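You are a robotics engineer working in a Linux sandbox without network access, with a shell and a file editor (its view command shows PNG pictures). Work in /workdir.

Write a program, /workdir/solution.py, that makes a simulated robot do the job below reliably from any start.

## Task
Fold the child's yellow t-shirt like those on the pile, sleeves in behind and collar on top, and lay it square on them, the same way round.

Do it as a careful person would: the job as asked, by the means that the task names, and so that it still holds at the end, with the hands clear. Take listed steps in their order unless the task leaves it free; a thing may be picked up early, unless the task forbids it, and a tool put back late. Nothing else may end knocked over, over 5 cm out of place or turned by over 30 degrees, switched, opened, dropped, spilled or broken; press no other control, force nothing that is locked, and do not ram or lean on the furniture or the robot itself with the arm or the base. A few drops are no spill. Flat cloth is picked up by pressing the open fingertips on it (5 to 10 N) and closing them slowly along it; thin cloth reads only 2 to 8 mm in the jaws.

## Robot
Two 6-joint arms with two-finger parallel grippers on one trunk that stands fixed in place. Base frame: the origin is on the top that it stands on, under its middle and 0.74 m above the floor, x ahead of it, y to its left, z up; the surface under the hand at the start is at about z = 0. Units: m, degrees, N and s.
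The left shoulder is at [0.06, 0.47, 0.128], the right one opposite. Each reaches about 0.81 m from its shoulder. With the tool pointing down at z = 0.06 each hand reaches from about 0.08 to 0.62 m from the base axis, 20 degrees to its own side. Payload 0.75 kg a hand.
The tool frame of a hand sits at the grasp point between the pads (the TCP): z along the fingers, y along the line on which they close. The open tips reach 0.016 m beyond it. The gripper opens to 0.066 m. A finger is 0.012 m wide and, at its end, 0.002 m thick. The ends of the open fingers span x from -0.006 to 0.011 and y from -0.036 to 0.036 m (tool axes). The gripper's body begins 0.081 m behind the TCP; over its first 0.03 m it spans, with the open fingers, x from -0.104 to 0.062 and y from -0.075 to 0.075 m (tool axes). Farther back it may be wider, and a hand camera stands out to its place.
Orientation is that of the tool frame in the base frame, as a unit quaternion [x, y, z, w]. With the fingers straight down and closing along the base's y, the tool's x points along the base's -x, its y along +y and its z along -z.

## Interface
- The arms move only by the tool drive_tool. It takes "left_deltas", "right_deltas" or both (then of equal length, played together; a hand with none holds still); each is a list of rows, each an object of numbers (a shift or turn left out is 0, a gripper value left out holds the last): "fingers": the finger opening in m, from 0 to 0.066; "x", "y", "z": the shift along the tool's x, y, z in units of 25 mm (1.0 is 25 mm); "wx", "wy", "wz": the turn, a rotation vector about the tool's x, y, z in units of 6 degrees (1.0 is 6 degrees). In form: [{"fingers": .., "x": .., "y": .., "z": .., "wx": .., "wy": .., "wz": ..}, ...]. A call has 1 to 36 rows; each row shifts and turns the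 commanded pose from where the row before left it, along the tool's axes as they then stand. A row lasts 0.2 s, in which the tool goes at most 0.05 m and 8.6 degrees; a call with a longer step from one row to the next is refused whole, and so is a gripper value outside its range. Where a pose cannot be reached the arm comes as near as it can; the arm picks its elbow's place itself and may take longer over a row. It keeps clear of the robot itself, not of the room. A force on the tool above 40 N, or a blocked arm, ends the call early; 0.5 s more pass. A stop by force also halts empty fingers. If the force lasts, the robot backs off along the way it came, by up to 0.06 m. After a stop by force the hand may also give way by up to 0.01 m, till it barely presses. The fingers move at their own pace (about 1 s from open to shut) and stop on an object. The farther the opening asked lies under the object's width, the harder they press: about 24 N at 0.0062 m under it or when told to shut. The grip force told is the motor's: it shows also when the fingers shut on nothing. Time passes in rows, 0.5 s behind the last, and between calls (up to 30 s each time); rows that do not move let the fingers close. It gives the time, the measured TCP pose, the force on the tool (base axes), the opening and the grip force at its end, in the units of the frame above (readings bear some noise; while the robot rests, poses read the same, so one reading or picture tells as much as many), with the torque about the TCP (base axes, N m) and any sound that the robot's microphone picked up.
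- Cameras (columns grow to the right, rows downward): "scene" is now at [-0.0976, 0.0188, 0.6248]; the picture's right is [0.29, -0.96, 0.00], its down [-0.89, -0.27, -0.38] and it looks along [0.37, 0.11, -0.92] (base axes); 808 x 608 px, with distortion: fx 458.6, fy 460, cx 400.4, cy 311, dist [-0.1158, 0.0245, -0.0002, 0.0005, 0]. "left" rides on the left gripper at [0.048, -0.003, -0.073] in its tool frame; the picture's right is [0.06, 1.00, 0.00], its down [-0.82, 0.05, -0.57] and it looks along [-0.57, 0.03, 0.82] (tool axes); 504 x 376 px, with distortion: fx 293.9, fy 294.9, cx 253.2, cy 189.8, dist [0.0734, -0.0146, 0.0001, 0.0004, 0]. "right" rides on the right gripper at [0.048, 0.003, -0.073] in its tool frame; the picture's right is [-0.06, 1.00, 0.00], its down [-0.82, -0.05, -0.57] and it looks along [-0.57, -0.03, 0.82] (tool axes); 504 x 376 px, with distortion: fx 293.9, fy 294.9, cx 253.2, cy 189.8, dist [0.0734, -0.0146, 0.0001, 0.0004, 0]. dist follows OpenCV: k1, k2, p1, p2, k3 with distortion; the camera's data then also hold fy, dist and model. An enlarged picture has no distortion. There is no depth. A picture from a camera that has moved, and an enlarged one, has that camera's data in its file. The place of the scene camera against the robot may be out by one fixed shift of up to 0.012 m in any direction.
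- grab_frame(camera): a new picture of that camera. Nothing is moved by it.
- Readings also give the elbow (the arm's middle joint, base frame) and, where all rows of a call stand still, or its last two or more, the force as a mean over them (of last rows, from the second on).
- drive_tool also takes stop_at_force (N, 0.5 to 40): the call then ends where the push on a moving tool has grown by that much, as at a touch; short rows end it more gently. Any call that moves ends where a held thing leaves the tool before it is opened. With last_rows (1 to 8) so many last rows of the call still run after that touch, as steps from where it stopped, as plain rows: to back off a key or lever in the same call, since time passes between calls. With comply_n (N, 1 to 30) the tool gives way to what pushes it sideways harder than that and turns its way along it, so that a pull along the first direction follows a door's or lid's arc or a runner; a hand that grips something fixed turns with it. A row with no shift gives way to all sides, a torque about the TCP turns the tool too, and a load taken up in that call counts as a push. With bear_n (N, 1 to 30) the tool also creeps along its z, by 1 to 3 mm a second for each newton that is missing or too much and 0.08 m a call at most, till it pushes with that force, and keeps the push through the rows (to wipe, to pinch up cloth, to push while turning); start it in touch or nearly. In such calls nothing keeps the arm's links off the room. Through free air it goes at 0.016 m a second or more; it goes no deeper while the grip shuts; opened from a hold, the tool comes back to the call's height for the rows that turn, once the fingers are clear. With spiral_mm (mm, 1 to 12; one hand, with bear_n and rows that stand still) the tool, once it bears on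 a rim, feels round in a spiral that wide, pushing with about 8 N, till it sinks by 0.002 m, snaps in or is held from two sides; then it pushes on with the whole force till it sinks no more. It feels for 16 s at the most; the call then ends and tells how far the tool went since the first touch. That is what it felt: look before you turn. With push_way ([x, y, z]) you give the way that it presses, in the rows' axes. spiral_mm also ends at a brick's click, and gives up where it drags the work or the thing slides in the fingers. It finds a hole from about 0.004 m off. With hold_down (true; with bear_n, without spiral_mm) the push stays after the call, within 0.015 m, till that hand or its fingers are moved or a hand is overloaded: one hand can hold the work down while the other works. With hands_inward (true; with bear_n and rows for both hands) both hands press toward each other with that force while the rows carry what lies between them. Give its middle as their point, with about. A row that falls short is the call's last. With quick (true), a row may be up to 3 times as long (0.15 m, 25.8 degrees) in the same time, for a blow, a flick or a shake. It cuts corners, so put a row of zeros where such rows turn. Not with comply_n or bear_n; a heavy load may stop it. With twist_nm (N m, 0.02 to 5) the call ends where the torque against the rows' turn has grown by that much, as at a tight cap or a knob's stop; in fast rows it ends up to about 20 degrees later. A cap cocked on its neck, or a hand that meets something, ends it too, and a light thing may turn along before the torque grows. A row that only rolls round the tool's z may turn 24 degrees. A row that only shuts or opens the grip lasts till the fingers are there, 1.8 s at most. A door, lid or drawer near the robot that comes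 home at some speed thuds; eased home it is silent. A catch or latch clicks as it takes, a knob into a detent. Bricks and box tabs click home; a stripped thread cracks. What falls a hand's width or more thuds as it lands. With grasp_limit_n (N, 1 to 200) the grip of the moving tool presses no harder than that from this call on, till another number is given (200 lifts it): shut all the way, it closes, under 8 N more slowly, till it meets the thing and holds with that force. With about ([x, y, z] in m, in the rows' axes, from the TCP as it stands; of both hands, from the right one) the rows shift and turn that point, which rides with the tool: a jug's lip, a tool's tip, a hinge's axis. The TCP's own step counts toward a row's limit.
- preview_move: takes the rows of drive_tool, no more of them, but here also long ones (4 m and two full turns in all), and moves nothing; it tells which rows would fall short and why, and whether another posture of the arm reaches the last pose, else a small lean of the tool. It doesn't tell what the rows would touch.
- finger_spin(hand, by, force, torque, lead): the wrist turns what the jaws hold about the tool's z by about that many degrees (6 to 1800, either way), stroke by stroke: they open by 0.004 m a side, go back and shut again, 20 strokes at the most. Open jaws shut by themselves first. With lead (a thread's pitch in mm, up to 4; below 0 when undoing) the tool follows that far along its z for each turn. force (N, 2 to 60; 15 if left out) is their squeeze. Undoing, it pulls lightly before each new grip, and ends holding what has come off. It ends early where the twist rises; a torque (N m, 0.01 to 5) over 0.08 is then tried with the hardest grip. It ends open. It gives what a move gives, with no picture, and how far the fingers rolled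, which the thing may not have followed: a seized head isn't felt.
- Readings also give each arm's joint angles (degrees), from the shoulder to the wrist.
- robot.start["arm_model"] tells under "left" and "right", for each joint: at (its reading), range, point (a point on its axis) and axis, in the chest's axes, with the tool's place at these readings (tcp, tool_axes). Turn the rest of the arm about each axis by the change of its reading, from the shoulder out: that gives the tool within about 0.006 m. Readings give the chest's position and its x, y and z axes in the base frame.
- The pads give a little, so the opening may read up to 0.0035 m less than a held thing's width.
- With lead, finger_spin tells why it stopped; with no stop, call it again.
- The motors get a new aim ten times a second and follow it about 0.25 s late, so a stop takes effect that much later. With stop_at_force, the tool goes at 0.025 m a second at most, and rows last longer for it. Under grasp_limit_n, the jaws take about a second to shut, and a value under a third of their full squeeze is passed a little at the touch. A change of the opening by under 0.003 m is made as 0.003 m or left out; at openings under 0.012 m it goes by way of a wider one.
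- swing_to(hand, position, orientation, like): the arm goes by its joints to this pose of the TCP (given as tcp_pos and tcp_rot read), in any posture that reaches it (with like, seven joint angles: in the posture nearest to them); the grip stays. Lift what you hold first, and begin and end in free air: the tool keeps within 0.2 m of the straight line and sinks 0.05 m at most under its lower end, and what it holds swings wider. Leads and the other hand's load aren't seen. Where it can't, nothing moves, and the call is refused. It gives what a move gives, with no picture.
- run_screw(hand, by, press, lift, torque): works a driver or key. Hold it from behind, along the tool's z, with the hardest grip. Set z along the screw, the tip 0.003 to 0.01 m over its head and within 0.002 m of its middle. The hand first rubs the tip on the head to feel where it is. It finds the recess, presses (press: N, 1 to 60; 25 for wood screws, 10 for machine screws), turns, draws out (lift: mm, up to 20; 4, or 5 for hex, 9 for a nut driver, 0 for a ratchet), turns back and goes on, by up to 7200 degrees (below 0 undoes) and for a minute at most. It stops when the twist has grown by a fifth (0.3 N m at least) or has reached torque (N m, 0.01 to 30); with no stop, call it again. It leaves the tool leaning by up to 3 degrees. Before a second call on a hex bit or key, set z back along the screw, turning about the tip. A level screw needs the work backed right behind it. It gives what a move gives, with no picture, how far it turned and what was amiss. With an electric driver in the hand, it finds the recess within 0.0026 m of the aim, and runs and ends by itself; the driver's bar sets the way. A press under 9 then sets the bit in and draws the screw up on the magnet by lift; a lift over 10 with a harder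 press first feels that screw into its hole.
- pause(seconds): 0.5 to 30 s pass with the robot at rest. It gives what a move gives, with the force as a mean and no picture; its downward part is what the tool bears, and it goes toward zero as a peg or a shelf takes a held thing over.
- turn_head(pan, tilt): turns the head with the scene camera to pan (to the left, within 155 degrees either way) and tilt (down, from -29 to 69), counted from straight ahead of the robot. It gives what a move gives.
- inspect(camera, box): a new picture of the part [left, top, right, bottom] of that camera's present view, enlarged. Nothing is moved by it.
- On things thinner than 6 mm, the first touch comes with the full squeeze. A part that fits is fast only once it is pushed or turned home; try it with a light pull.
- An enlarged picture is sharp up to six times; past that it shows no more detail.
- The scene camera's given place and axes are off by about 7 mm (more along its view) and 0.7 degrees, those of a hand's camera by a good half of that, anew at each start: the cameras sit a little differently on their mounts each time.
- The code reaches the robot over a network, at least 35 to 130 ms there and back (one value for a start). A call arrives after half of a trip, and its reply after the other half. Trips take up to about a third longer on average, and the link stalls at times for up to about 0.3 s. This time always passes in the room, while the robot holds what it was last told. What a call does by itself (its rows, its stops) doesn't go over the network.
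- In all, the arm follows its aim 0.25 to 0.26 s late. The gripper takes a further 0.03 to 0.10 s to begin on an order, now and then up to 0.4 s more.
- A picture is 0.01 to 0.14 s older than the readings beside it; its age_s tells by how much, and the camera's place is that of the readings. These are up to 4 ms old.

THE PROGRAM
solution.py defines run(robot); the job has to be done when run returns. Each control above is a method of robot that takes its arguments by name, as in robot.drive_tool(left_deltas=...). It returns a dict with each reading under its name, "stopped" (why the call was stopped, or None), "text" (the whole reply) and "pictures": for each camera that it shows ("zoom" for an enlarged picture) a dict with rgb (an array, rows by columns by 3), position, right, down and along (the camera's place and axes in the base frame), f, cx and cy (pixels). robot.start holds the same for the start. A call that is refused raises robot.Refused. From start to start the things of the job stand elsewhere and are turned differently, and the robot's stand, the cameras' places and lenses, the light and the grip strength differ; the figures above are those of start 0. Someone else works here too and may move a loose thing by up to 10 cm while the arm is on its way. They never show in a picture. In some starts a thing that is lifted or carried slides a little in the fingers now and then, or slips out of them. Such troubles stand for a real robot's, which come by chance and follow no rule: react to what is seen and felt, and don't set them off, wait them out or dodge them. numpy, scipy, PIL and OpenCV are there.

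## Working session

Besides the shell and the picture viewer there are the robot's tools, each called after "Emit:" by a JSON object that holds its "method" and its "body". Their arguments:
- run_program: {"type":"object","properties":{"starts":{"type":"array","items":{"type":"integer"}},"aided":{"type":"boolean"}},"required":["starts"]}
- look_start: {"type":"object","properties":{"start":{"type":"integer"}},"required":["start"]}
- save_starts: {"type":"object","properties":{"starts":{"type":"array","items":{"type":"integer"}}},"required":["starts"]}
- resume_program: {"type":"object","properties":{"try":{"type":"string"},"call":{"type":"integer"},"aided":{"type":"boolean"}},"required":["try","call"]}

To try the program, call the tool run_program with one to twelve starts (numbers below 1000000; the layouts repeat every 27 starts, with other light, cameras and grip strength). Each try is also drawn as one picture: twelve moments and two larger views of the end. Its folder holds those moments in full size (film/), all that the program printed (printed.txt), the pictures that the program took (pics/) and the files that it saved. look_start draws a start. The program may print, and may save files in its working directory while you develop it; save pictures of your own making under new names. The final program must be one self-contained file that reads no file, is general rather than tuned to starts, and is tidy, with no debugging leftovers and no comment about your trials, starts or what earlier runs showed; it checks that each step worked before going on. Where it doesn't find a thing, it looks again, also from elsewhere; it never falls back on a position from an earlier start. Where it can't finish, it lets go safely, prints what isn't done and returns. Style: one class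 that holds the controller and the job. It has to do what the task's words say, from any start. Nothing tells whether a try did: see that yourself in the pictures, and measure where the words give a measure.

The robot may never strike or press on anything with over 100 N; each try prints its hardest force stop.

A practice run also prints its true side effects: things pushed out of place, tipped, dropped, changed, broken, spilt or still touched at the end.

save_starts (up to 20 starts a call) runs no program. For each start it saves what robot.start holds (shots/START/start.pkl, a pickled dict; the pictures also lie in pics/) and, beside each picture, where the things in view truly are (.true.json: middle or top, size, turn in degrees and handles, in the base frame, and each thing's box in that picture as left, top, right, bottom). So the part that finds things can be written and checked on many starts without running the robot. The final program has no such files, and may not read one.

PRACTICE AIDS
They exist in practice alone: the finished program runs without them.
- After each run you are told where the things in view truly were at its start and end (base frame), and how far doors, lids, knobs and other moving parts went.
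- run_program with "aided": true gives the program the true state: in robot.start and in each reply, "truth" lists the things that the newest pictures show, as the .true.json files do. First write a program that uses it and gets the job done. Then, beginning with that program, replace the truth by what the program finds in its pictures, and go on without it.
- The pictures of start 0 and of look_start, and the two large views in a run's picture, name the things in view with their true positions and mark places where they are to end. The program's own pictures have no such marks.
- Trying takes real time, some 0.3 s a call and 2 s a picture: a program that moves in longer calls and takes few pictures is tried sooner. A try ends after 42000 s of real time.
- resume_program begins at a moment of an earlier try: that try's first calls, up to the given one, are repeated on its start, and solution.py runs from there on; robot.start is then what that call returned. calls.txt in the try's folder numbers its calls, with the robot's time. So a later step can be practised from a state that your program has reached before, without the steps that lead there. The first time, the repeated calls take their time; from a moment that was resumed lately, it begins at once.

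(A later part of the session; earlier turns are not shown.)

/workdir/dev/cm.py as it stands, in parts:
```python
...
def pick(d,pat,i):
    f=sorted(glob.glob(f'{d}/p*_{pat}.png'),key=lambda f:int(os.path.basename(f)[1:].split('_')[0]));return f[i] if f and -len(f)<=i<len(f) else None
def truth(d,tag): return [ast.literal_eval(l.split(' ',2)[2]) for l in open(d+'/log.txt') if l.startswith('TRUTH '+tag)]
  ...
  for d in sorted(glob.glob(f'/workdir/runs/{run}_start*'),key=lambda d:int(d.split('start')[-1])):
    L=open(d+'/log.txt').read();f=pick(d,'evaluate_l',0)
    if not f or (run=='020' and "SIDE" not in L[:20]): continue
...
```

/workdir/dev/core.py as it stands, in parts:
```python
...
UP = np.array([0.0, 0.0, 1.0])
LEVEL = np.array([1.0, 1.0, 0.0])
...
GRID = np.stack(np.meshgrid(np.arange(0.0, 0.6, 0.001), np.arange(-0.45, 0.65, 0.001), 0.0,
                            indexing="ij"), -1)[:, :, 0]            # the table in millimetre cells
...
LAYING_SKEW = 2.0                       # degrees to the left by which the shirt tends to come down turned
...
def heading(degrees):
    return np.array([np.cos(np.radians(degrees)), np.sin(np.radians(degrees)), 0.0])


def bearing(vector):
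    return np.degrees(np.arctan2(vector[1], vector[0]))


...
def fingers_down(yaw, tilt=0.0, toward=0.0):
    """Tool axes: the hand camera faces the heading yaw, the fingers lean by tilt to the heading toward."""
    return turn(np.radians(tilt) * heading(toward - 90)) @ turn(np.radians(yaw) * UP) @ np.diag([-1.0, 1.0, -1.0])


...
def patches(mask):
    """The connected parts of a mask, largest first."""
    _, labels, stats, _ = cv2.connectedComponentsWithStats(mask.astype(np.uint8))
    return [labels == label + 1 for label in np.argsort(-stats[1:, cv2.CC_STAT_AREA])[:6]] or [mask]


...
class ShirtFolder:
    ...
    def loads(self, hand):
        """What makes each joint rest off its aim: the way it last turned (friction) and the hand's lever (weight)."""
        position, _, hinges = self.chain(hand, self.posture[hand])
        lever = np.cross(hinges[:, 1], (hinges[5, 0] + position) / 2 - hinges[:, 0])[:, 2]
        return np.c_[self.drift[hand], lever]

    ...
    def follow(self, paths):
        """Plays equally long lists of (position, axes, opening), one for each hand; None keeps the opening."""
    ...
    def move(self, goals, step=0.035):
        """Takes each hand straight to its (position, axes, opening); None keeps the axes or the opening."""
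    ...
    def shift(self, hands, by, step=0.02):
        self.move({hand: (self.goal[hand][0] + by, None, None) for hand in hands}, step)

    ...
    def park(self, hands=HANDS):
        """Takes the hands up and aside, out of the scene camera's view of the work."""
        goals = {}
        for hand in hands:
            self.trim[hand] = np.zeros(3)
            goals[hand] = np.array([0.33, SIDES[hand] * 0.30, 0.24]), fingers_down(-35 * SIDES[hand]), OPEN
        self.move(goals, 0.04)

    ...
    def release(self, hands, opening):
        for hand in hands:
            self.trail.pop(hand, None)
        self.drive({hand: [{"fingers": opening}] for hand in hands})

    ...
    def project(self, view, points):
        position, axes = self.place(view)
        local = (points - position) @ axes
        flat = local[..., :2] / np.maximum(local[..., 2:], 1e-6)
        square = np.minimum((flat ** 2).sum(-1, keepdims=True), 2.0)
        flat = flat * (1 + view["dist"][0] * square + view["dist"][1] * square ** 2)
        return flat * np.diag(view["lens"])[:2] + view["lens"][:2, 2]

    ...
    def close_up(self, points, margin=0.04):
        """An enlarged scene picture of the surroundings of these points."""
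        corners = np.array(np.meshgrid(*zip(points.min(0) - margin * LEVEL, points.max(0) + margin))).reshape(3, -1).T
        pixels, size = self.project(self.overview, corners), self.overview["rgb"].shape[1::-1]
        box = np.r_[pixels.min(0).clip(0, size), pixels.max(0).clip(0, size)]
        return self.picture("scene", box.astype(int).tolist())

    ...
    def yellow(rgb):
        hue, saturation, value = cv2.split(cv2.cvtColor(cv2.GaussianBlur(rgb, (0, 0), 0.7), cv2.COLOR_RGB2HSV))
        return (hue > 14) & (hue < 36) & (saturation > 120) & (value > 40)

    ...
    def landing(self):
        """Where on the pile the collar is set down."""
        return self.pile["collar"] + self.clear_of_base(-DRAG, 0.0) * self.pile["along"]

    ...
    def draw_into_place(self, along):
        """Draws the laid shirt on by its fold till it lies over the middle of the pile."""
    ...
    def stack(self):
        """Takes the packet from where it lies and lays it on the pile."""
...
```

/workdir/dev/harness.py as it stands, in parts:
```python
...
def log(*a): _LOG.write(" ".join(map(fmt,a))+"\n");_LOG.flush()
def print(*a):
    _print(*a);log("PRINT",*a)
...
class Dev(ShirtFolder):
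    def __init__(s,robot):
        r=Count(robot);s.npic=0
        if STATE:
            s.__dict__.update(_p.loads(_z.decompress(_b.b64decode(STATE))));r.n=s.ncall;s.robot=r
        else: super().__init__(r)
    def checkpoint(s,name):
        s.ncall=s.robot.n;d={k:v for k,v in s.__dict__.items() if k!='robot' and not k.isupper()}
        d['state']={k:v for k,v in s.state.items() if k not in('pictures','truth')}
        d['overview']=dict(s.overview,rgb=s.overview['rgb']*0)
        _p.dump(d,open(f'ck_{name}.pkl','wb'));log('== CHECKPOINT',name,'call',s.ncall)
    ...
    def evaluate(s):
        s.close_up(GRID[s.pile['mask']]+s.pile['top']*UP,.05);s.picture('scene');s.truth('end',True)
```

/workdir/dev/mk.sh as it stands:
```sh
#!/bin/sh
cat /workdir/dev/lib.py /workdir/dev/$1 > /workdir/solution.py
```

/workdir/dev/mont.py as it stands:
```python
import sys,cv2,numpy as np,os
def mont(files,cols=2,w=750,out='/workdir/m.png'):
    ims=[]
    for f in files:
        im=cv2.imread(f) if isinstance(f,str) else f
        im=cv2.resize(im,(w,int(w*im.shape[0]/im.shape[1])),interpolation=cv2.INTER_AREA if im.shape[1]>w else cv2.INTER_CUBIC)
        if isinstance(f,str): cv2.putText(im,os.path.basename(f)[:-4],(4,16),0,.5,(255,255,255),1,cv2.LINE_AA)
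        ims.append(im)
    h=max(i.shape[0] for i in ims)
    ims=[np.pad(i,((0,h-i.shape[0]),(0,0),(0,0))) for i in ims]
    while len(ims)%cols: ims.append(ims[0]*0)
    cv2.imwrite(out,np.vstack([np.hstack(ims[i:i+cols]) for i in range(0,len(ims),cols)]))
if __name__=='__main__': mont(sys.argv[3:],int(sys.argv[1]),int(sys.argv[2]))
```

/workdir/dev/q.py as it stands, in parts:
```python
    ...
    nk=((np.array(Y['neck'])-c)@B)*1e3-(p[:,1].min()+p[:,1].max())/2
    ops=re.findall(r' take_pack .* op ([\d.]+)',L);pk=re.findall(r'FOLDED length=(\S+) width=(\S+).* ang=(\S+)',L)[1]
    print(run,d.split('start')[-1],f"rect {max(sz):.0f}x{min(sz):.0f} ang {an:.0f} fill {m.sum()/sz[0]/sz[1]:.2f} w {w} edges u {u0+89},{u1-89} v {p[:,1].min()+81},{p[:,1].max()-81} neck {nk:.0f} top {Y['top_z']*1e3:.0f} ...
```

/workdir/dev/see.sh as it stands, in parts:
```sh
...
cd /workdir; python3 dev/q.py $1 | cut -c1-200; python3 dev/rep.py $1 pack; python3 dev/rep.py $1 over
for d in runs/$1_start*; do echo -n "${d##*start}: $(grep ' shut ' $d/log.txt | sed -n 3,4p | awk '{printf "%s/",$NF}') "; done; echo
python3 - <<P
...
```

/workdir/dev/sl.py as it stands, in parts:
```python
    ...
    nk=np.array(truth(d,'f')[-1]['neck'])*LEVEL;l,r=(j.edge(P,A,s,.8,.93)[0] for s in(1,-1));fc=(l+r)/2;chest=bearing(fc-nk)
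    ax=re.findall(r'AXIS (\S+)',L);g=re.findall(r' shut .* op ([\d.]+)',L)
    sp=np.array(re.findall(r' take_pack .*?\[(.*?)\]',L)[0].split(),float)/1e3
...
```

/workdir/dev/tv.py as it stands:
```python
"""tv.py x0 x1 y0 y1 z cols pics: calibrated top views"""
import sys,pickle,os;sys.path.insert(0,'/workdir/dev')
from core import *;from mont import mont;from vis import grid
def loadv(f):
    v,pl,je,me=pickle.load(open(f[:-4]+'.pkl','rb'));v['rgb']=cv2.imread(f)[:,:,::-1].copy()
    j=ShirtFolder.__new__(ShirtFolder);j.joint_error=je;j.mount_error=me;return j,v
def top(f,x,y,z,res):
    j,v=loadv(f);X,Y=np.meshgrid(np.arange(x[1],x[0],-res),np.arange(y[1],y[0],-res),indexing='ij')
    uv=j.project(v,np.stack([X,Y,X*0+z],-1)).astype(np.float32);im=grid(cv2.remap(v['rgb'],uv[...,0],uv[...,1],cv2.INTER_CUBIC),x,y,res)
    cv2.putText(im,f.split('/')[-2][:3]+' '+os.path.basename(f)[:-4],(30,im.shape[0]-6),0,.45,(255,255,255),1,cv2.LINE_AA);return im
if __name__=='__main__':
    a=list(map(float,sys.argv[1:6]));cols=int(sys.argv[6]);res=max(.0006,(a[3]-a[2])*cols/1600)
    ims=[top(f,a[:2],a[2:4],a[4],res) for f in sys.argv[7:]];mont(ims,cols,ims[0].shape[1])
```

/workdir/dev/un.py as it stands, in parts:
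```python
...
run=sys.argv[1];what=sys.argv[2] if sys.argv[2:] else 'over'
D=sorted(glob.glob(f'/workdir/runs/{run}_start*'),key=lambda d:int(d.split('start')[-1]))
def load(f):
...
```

View /workdir/m.png

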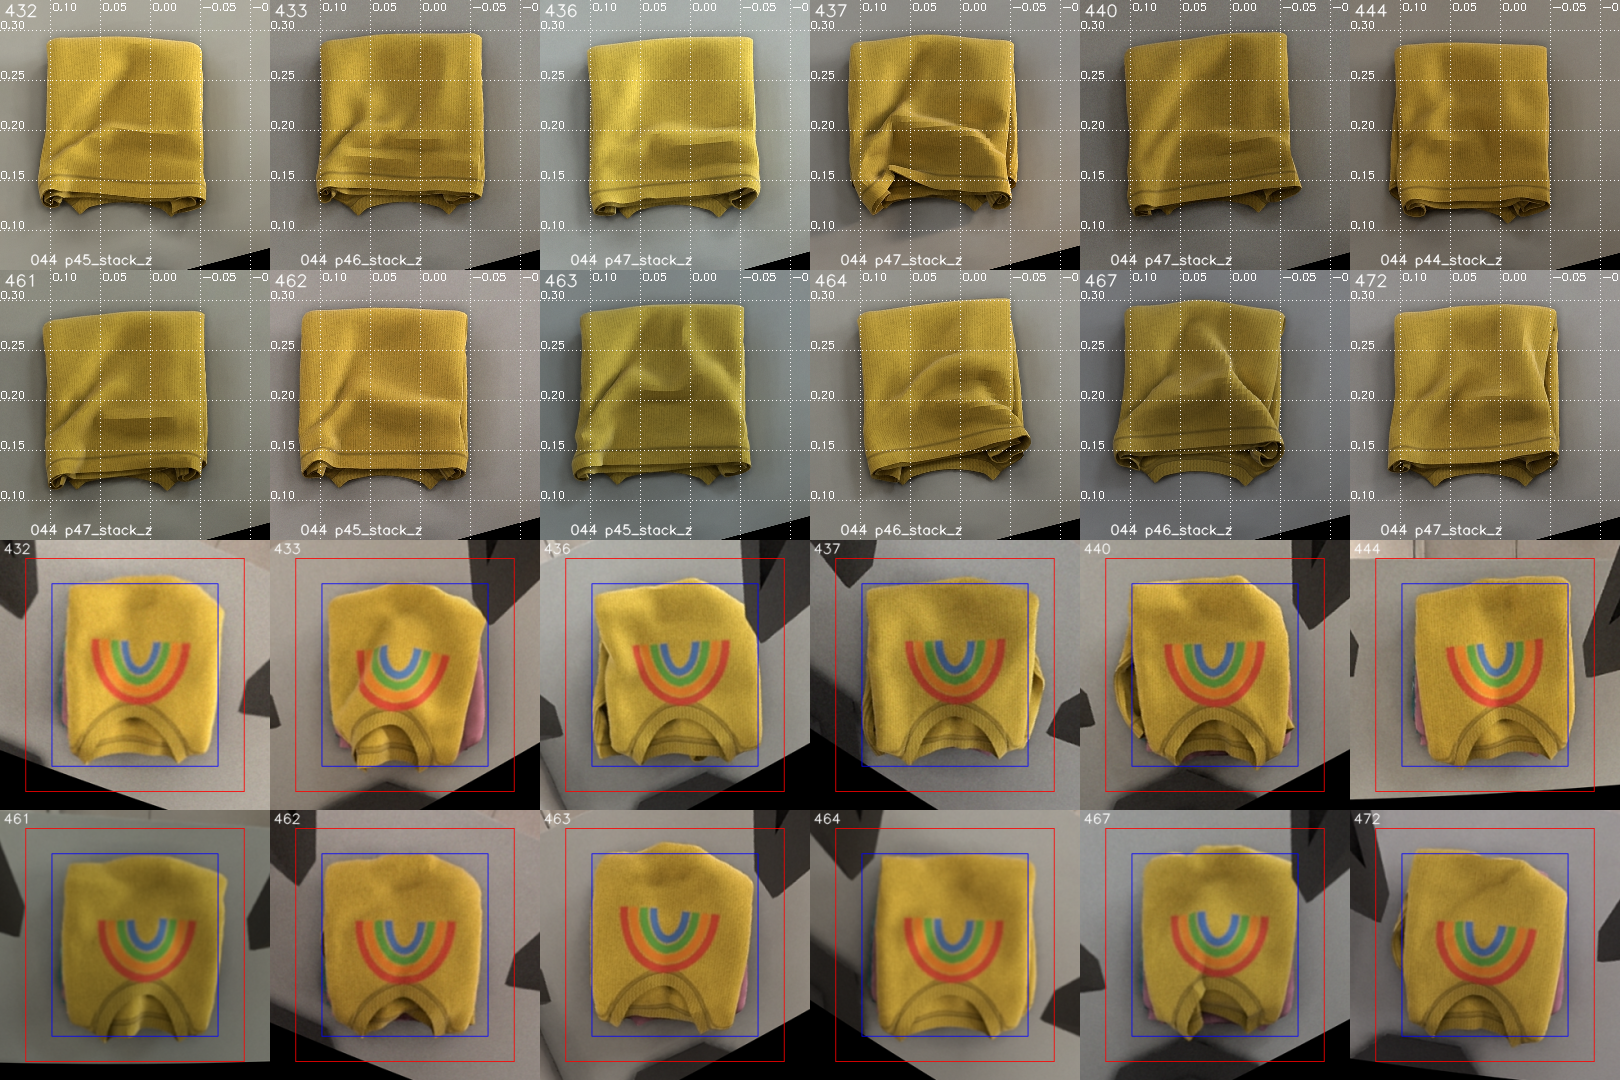

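```bash
cd /workdir; cat > dev/tab.py <<'E'
import sys,glob,re,ast
from tv import *
def pick(d,pat,i):
    f=sorted(glob.glob(f'{d}/p*_{pat}.png'),key=lambda f:int(os.path.basename(f)[1:].split('_')[0]));return f[i] if f and -len(f)<=i<len(f) else None
def truth(d,tag): return [ast.literal_eval(l.split(' ',2)[2]) for l in open(d+'/log.txt') if l.startswith('TRUTH '+tag)]
rows=[]
for run in sys.argv[1:]:
  for d in sorted(glob.glob(f'/workdir/runs/{run}_start*'),key=lambda d:int(d.split('start')[-1])):
    f=pick(d,'evaluate_l',0);L=open(d+'/log.txt').read()
    if not f or 'BACKOUT' in L or "'RELAY': 1" in L: continue
    E=truth(d,'end');T=[t for t in E if 'pink' in t['name']][0];Y=[t for t in E if 'yellow' in t['name']][0]
    j,v=loadv(f);A=heading(T['yaw']-90);B=np.cross(UP,A);c=np.array(T['centre'])*LEVEL
    g=(np.arange(300)-150)*.001;P=c+g[:,None,None]*A+g[None,:,None]*B+.057*UP;uv=j.project(v,P).astype(np.float32)
    m=cv2.remap(j.yellow(v['rgb']).astype(np.uint8)*255,uv[...,0],uv[...,1],cv2.INTER_LINEAR)>127;m=binary_fill_holes(patches(m)[0])
    p=np.argwhere(m)-150;(_,sz,an)=cv2.minAreaRect(p.astype(np.float32))
    F=re.findall(r'FOLDED length=(\S+) width=(\S+).* ang=(\S+) L \[(.*?)\] R \[(.*?)\]',L)
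    sw=np.array(F[0][3].split(),float)-np.array(F[0][4].split(),float);pw=float(F[1][1])*1e3
    sh=re.findall(r' shut .* op ([\d.]+)',L);ops=re.findall(r' take_pack .* op ([\d.]+)',L)
    h=(np.array(Y['corners'])-c)@np.array([A,B,UP]).T*1e3
    nk=(np.array(Y['neck'])-c)@B*1e3-(p[:,1].min()+p[:,1].max())/2
    rows.append((min(sz)-pw,f"{run} {d.split('start')[-1]:>3} strip {sw[0]:.0f} {sw[3]:.0f} {sw[6]:.0f} pack {float(F[1][0])*1e3:.0f}x{pw:.0f} fin {min(sz):.0f} fill {m.sum()/sz[0]/sz[1]:.2f} hemw {abs(h[0,1]-h[1,1]):.0f} hemu {h[:2,0].mean():.0f} nk {nk:.0f} top {Y['top_z']*1e3:.0f} op {ops[-1]} yaw {T['yaw']-90:.0f}"))
for k,r in sorted(rows): print(f'{k:+3.0f}',r)
E
python3 dev/tab.py 021 022 023 024 025 044
```

```text
-21 024 298 strip 167 170 178 pack 186x175 fin 154 fill 0.81 hemw 16 hemu -1 nk -10 top 90 op 6.1 yaw -26
-15 025 379 strip 168 163 163 pack 178x167 fin 152 fill 0.86 hemw 6 hemu -3 nk 14 top 82 op 5.7 yaw -26
-13 021  90 strip 159 164 166 pack 181x163 fin 151 fill 0.87 hemw 3 hemu -2 nk -11 top 79 op 5.0 yaw -30
-12 024 301 strip 172 171 175 pack 180x174 fin 162 fill 0.82 hemw 11 hemu 1 nk -10 top 89 op 6.1 yaw -25
-12 023 164 strip 152 159 164 pack 182x164 fin 152 fill 0.87 hemw 108 hemu -82 nk 8 top 91 op 6.0 yaw 3
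-12 023 173 strip 146 155 166 pack 181x160 fin 149 fill 0.88 hemw 115 hemu -80 nk 0 top 80 op 6.1 yaw 21
-12 021  82 strip 151 162 176 pack 178x170 fin 158 fill 0.83 hemw 12 hemu -2 nk -8 top 77 op 6.1 yaw -26
-11 021  91 strip 145 155 166 pack 181x159 fin 148 fill 0.88 hemw 7 hemu -4 nk 4 top 88 op 6.1 yaw -19
-10 024 244 strip 164 163 166 pack 182x166 fin 156 fill 0.85 hemw 15 hemu 8 nk -3 top 77 op 5.1 yaw -26
-10 044 462 strip 161 159 154 pack 180x166 fin 156 fill 0.87 hemw 137 hemu -77 nk 0 top 78 op 4.9 yaw 25
-10 021  87 strip 161 159 157 pack 182x163 fin 153 fill 0.89 hemw 142 hemu -65 nk -15 top 80 op 3.6 yaw 16
 -9 023 171 strip 152 151 154 pack 182x156 fin 147 fill 0.85 hemw 7 hemu -9 nk -2 top 80 op 5.4 yaw -30
 -8 044 463 strip 163 165 174 pack 177x164 fin 156 fill 0.87 hemw 19 hemu -7 nk 9 top 80 op 6.5 yaw -25
 -8 044 433 strip 158 161 163 pack 180x162 fin 154 fill 0.81 hemw 27 hemu -10 nk 26 top 92 op 5.3 yaw -26
 -8 021  85 strip 148 152 160 pack 180x161 fin 153 fill 0.84 hemw 5 hemu 10 nk -10 top 79 op 6.0 yaw -25
 -7 022 112 strip 153 150 154 pack 175x155 fin 148 fill 0.88 hemw 1 hemu 4 nk 0 top 85 op 5.7 yaw -25
 -6 025 324 strip 163 163 159 pack 186x168 fin 162 fill 0.88 hemw 142 hemu -77 nk -4 top 81 op 3.4 yaw 23
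 -6 044 467 strip 149 154 164 pack 182x158 fin 152 fill 0.83 hemw 19 hemu 4 nk 18 top 80 op 5.0 yaw -24
 -6 021  86 strip 144 152 158 pack 178x157 fin 151 fill 0.88 hemw 129 hemu -72 nk 17 top 91 op 5.9 yaw 36
 -5 022 144 strip 153 153 155 pack 181x155 fin 149 fill 0.86 hemw 1 hemu 3 nk 4 top 79 op 5.0 yaw -30
 -5 023 170 strip 145 153 163 pack 183x155 fin 150 fill 0.88 hemw 5 hemu -4 nk 9 top 77 op 4.2 yaw -24
 -5 021  83 strip 156 163 170 pack 182x170 fin 165 fill 0.86 hemw 143 hemu -72 nk -17 top 79 op 5.4 yaw 3
 -5 023 168 strip 149 151 156 pack 180x152 fin 147 fill 0.92 hemw 113 hemu -82 nk 2 top 82 op 4.5 yaw 16
 -5 022 108 strip 146 153 162 pack 179x159 fin 154 fill 0.87 hemw 118 hemu -74 nk 2 top 85 op 5.5 yaw 23
 -4 044 432 strip 147 158 166 pack 177x158 fin 153 fill 0.89 hemw 128 hemu -81 nk 13 top 84 op 5.1 yaw 23
 -4 025 352 strip 154 161 168 pack 180x159 fin 155 fill 0.88 hemw 3 hemu -3 nk 1 top 78 op 5.9 yaw -26
 -4 022 116 strip 145 153 163 pack 187x160 fin 156 fill 0.83 hemw 9 hemu 15 nk -5 top 93 op 4.7 yaw -24
 -4 022 110 strip 145 148 156 pack 179x153 fin 149 fill 0.87 hemw 121 hemu -75 nk 1 top 78 op 5.1 yaw 3
 -4 023 162 strip 146 144 149 pack 176x149 fin 145 fill 0.91 hemw 130 hemu -67 nk 13 top 84 op 4.7 yaw 23
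 -3 021  89 strip 146 155 165 pack 180x161 fin 158 fill 0.83 hemw 26 hemu 4 nk -18 top 91 op 4.9 yaw -24
 -3 023 190 strip 161 157 156 pack 176x160 fin 157 fill 0.85 hemw 1 hemu -3 nk 2 top 79 op 6.2 yaw -26
 -3 025 334 strip 158 154 157 pack 168x163 fin 160 fill 0.88 hemw 28 hemu -7 nk 0 top 85 op 6.3 yaw -19
 -3 024 271 strip 160 162 165 pack 175x170 fin 167 fill 0.86 hemw 24 hemu 9 nk -10 top 83 op 6.0 yaw -26
 -2 044 461 strip 160 161 158 pack 178x160 fin 157 fill 0.88 hemw 132 hemu -82 nk 6 top 80 op 6.2 yaw 3
 -2 023 167 strip 158 156 157 pack 178x156 fin 154 fill 0.88 hemw 132 hemu -69 nk -7 top 87 op 5.5 yaw 36
 -2 023 197 strip 158 154 149 pack 177x156 fin 154 fill 0.85 hemw 3 hemu 15 nk -14 top 77 op 7.8 yaw -24
 -2 024 310 strip 161 168 182 pack 178x173 fin 171 fill 0.84 hemw 151 hemu -54 nk -9 top 80 op 4.2 yaw 10
 -2 023 224 strip 143 148 158 pack 179x151 fin 149 fill 0.84 hemw 6 hemu 0 nk -2 top 91 op 5.0 yaw -24
 -1 044 444 strip 158 155 156 pack 178x156 fin 154 fill 0.89 hemw 133 hemu -75 nk -4 top 77 op 4.8 yaw 0
 -1 025 391 strip 169 163 161 pack 175x166 fin 165 fill 0.86 hemw 142 hemu -66 nk 11 top 78 op 6.3 yaw 10
 -0 023 165 strip 152 153 156 pack 179x155 fin 155 fill 0.86 hemw 127 hemu -70 nk -3 top 81 op 4.9 yaw 25
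 -0 025 356 strip 152 156 164 pack 178x156 fin 156 fill 0.86 hemw 122 hemu -83 nk 9 top 78 op 6.0 yaw 36
 -0 044 436 strip 163 162 166 pack 179x164 fin 164 fill 0.86 hemw 11 hemu -2 nk -7 top 82 op 5.7 yaw -25
 +0 023 163 strip 156 160 163 pack 178x159 fin 159 fill 0.86 hemw 11 hemu 6 nk -3 top 82 op 5.5 yaw -26
 +1 044 464 strip 152 155 157 pack 179x157 fin 157 fill 0.90 hemw 130 hemu -82 nk 9 top 80 op 5.4 yaw 36
 +1 021  84 strip 155 163 172 pack 178x163 fin 164 fill 0.89 hemw 152 hemu -70 nk -12 top 75 op 6.2 yaw 25
 +2 021  92 strip 158 158 159 pack 178x155 fin 157 fill 0.88 hemw 121 hemu -73 nk 4 top 77 op 5.8 yaw 21
 +2 025 363 strip 148 144 146 pack 173x145 fin 146 fill 0.90 hemw 4 hemu -1 nk 12 top 78 op 5.9 yaw 0
 +2 044 472 strip 162 161 165 pack 181x164 fin 166 fill 0.85 hemw 133 hemu -82 nk 5 top 78 op 6.5 yaw 10
 +2 024 251 strip 147 158 171 pack 172x161 fin 162 fill 0.85 hemw 21 hemu 4 nk -7 top 80 op 6.2 yaw -24
 +2 021  81 strip 147 149 156 pack 180x151 fin 153 fill 0.87 hemw 123 hemu -76 nk -4 top 78 op 3.9 yaw 23
 +2 021  88 strip 154 155 156 pack 176x157 fin 159 fill 0.88 hemw 139 hemu -78 nk 14 top 76 op 5.2 yaw 22
 +3 022 136 strip 149 155 163 pack 182x160 fin 163 fill 0.78 hemw 23 hemu 10 nk -17 top 86 op 6.0 yaw -26
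 +3 025 359 strip 149 151 153 pack 180x150 fin 153 fill 0.87 hemw 2 hemu 19 nk -5 top 77 op 5.1 yaw -24
 +3 024 282 strip 141 150 159 pack 178x157 fin 160 fill 0.88 hemw 8 hemu 2 nk 2 top 84 op 5.3 yaw 0
 +3 025 382 strip 168 167 166 pack 182x168 fin 171 fill 0.85 hemw 14 hemu -2 nk -10 top 77 op 6.4 yaw -25
 +4 024 275 strip 150 158 168 pack 182x162 fin 166 fill 0.85 hemw 121 hemu -84 nk -7 top 82 op 5.3 yaw 36
 +6 024 305 strip 151 159 167 pack 183x167 fin 173 fill 0.79 hemw 2 hemu 25 nk -6 top 85 op 3.7 yaw -24
 +6 025 325 strip 160 164 167 pack 180x164 fin 170 fill 0.84 hemw 7 hemu -1 nk -4 top 75 op 5.7 yaw -26
 +6 025 332 strip 153 153 156 pack 184x160 fin 166 fill 0.83 hemw 6 hemu 12 nk 12 top 81 op 5.2 yaw -24
+10 024 243 strip 153 162 167 pack 177x163 fin 173 fill 0.85 hemw 165 hemu -68 nk 6 top 78 op 5.3 yaw 23
+10 044 440 strip 156 162 166 pack 178x162 fin 172 fill 0.80 hemw 0 hemu 3 nk -13 top 78 op 6.0 yaw -24
+10 024 253 strip 154 156 160 pack 178x157 fin 167 fill 0.84 hemw 7 hemu 2 nk -10 top 80 op 6.2 yaw -19
+13 044 437 strip 167 162 159 pack 178x165 fin 178 fill 0.85 hemw 153 hemu -79 nk -3 top 79 op 6.1 yaw 36
```

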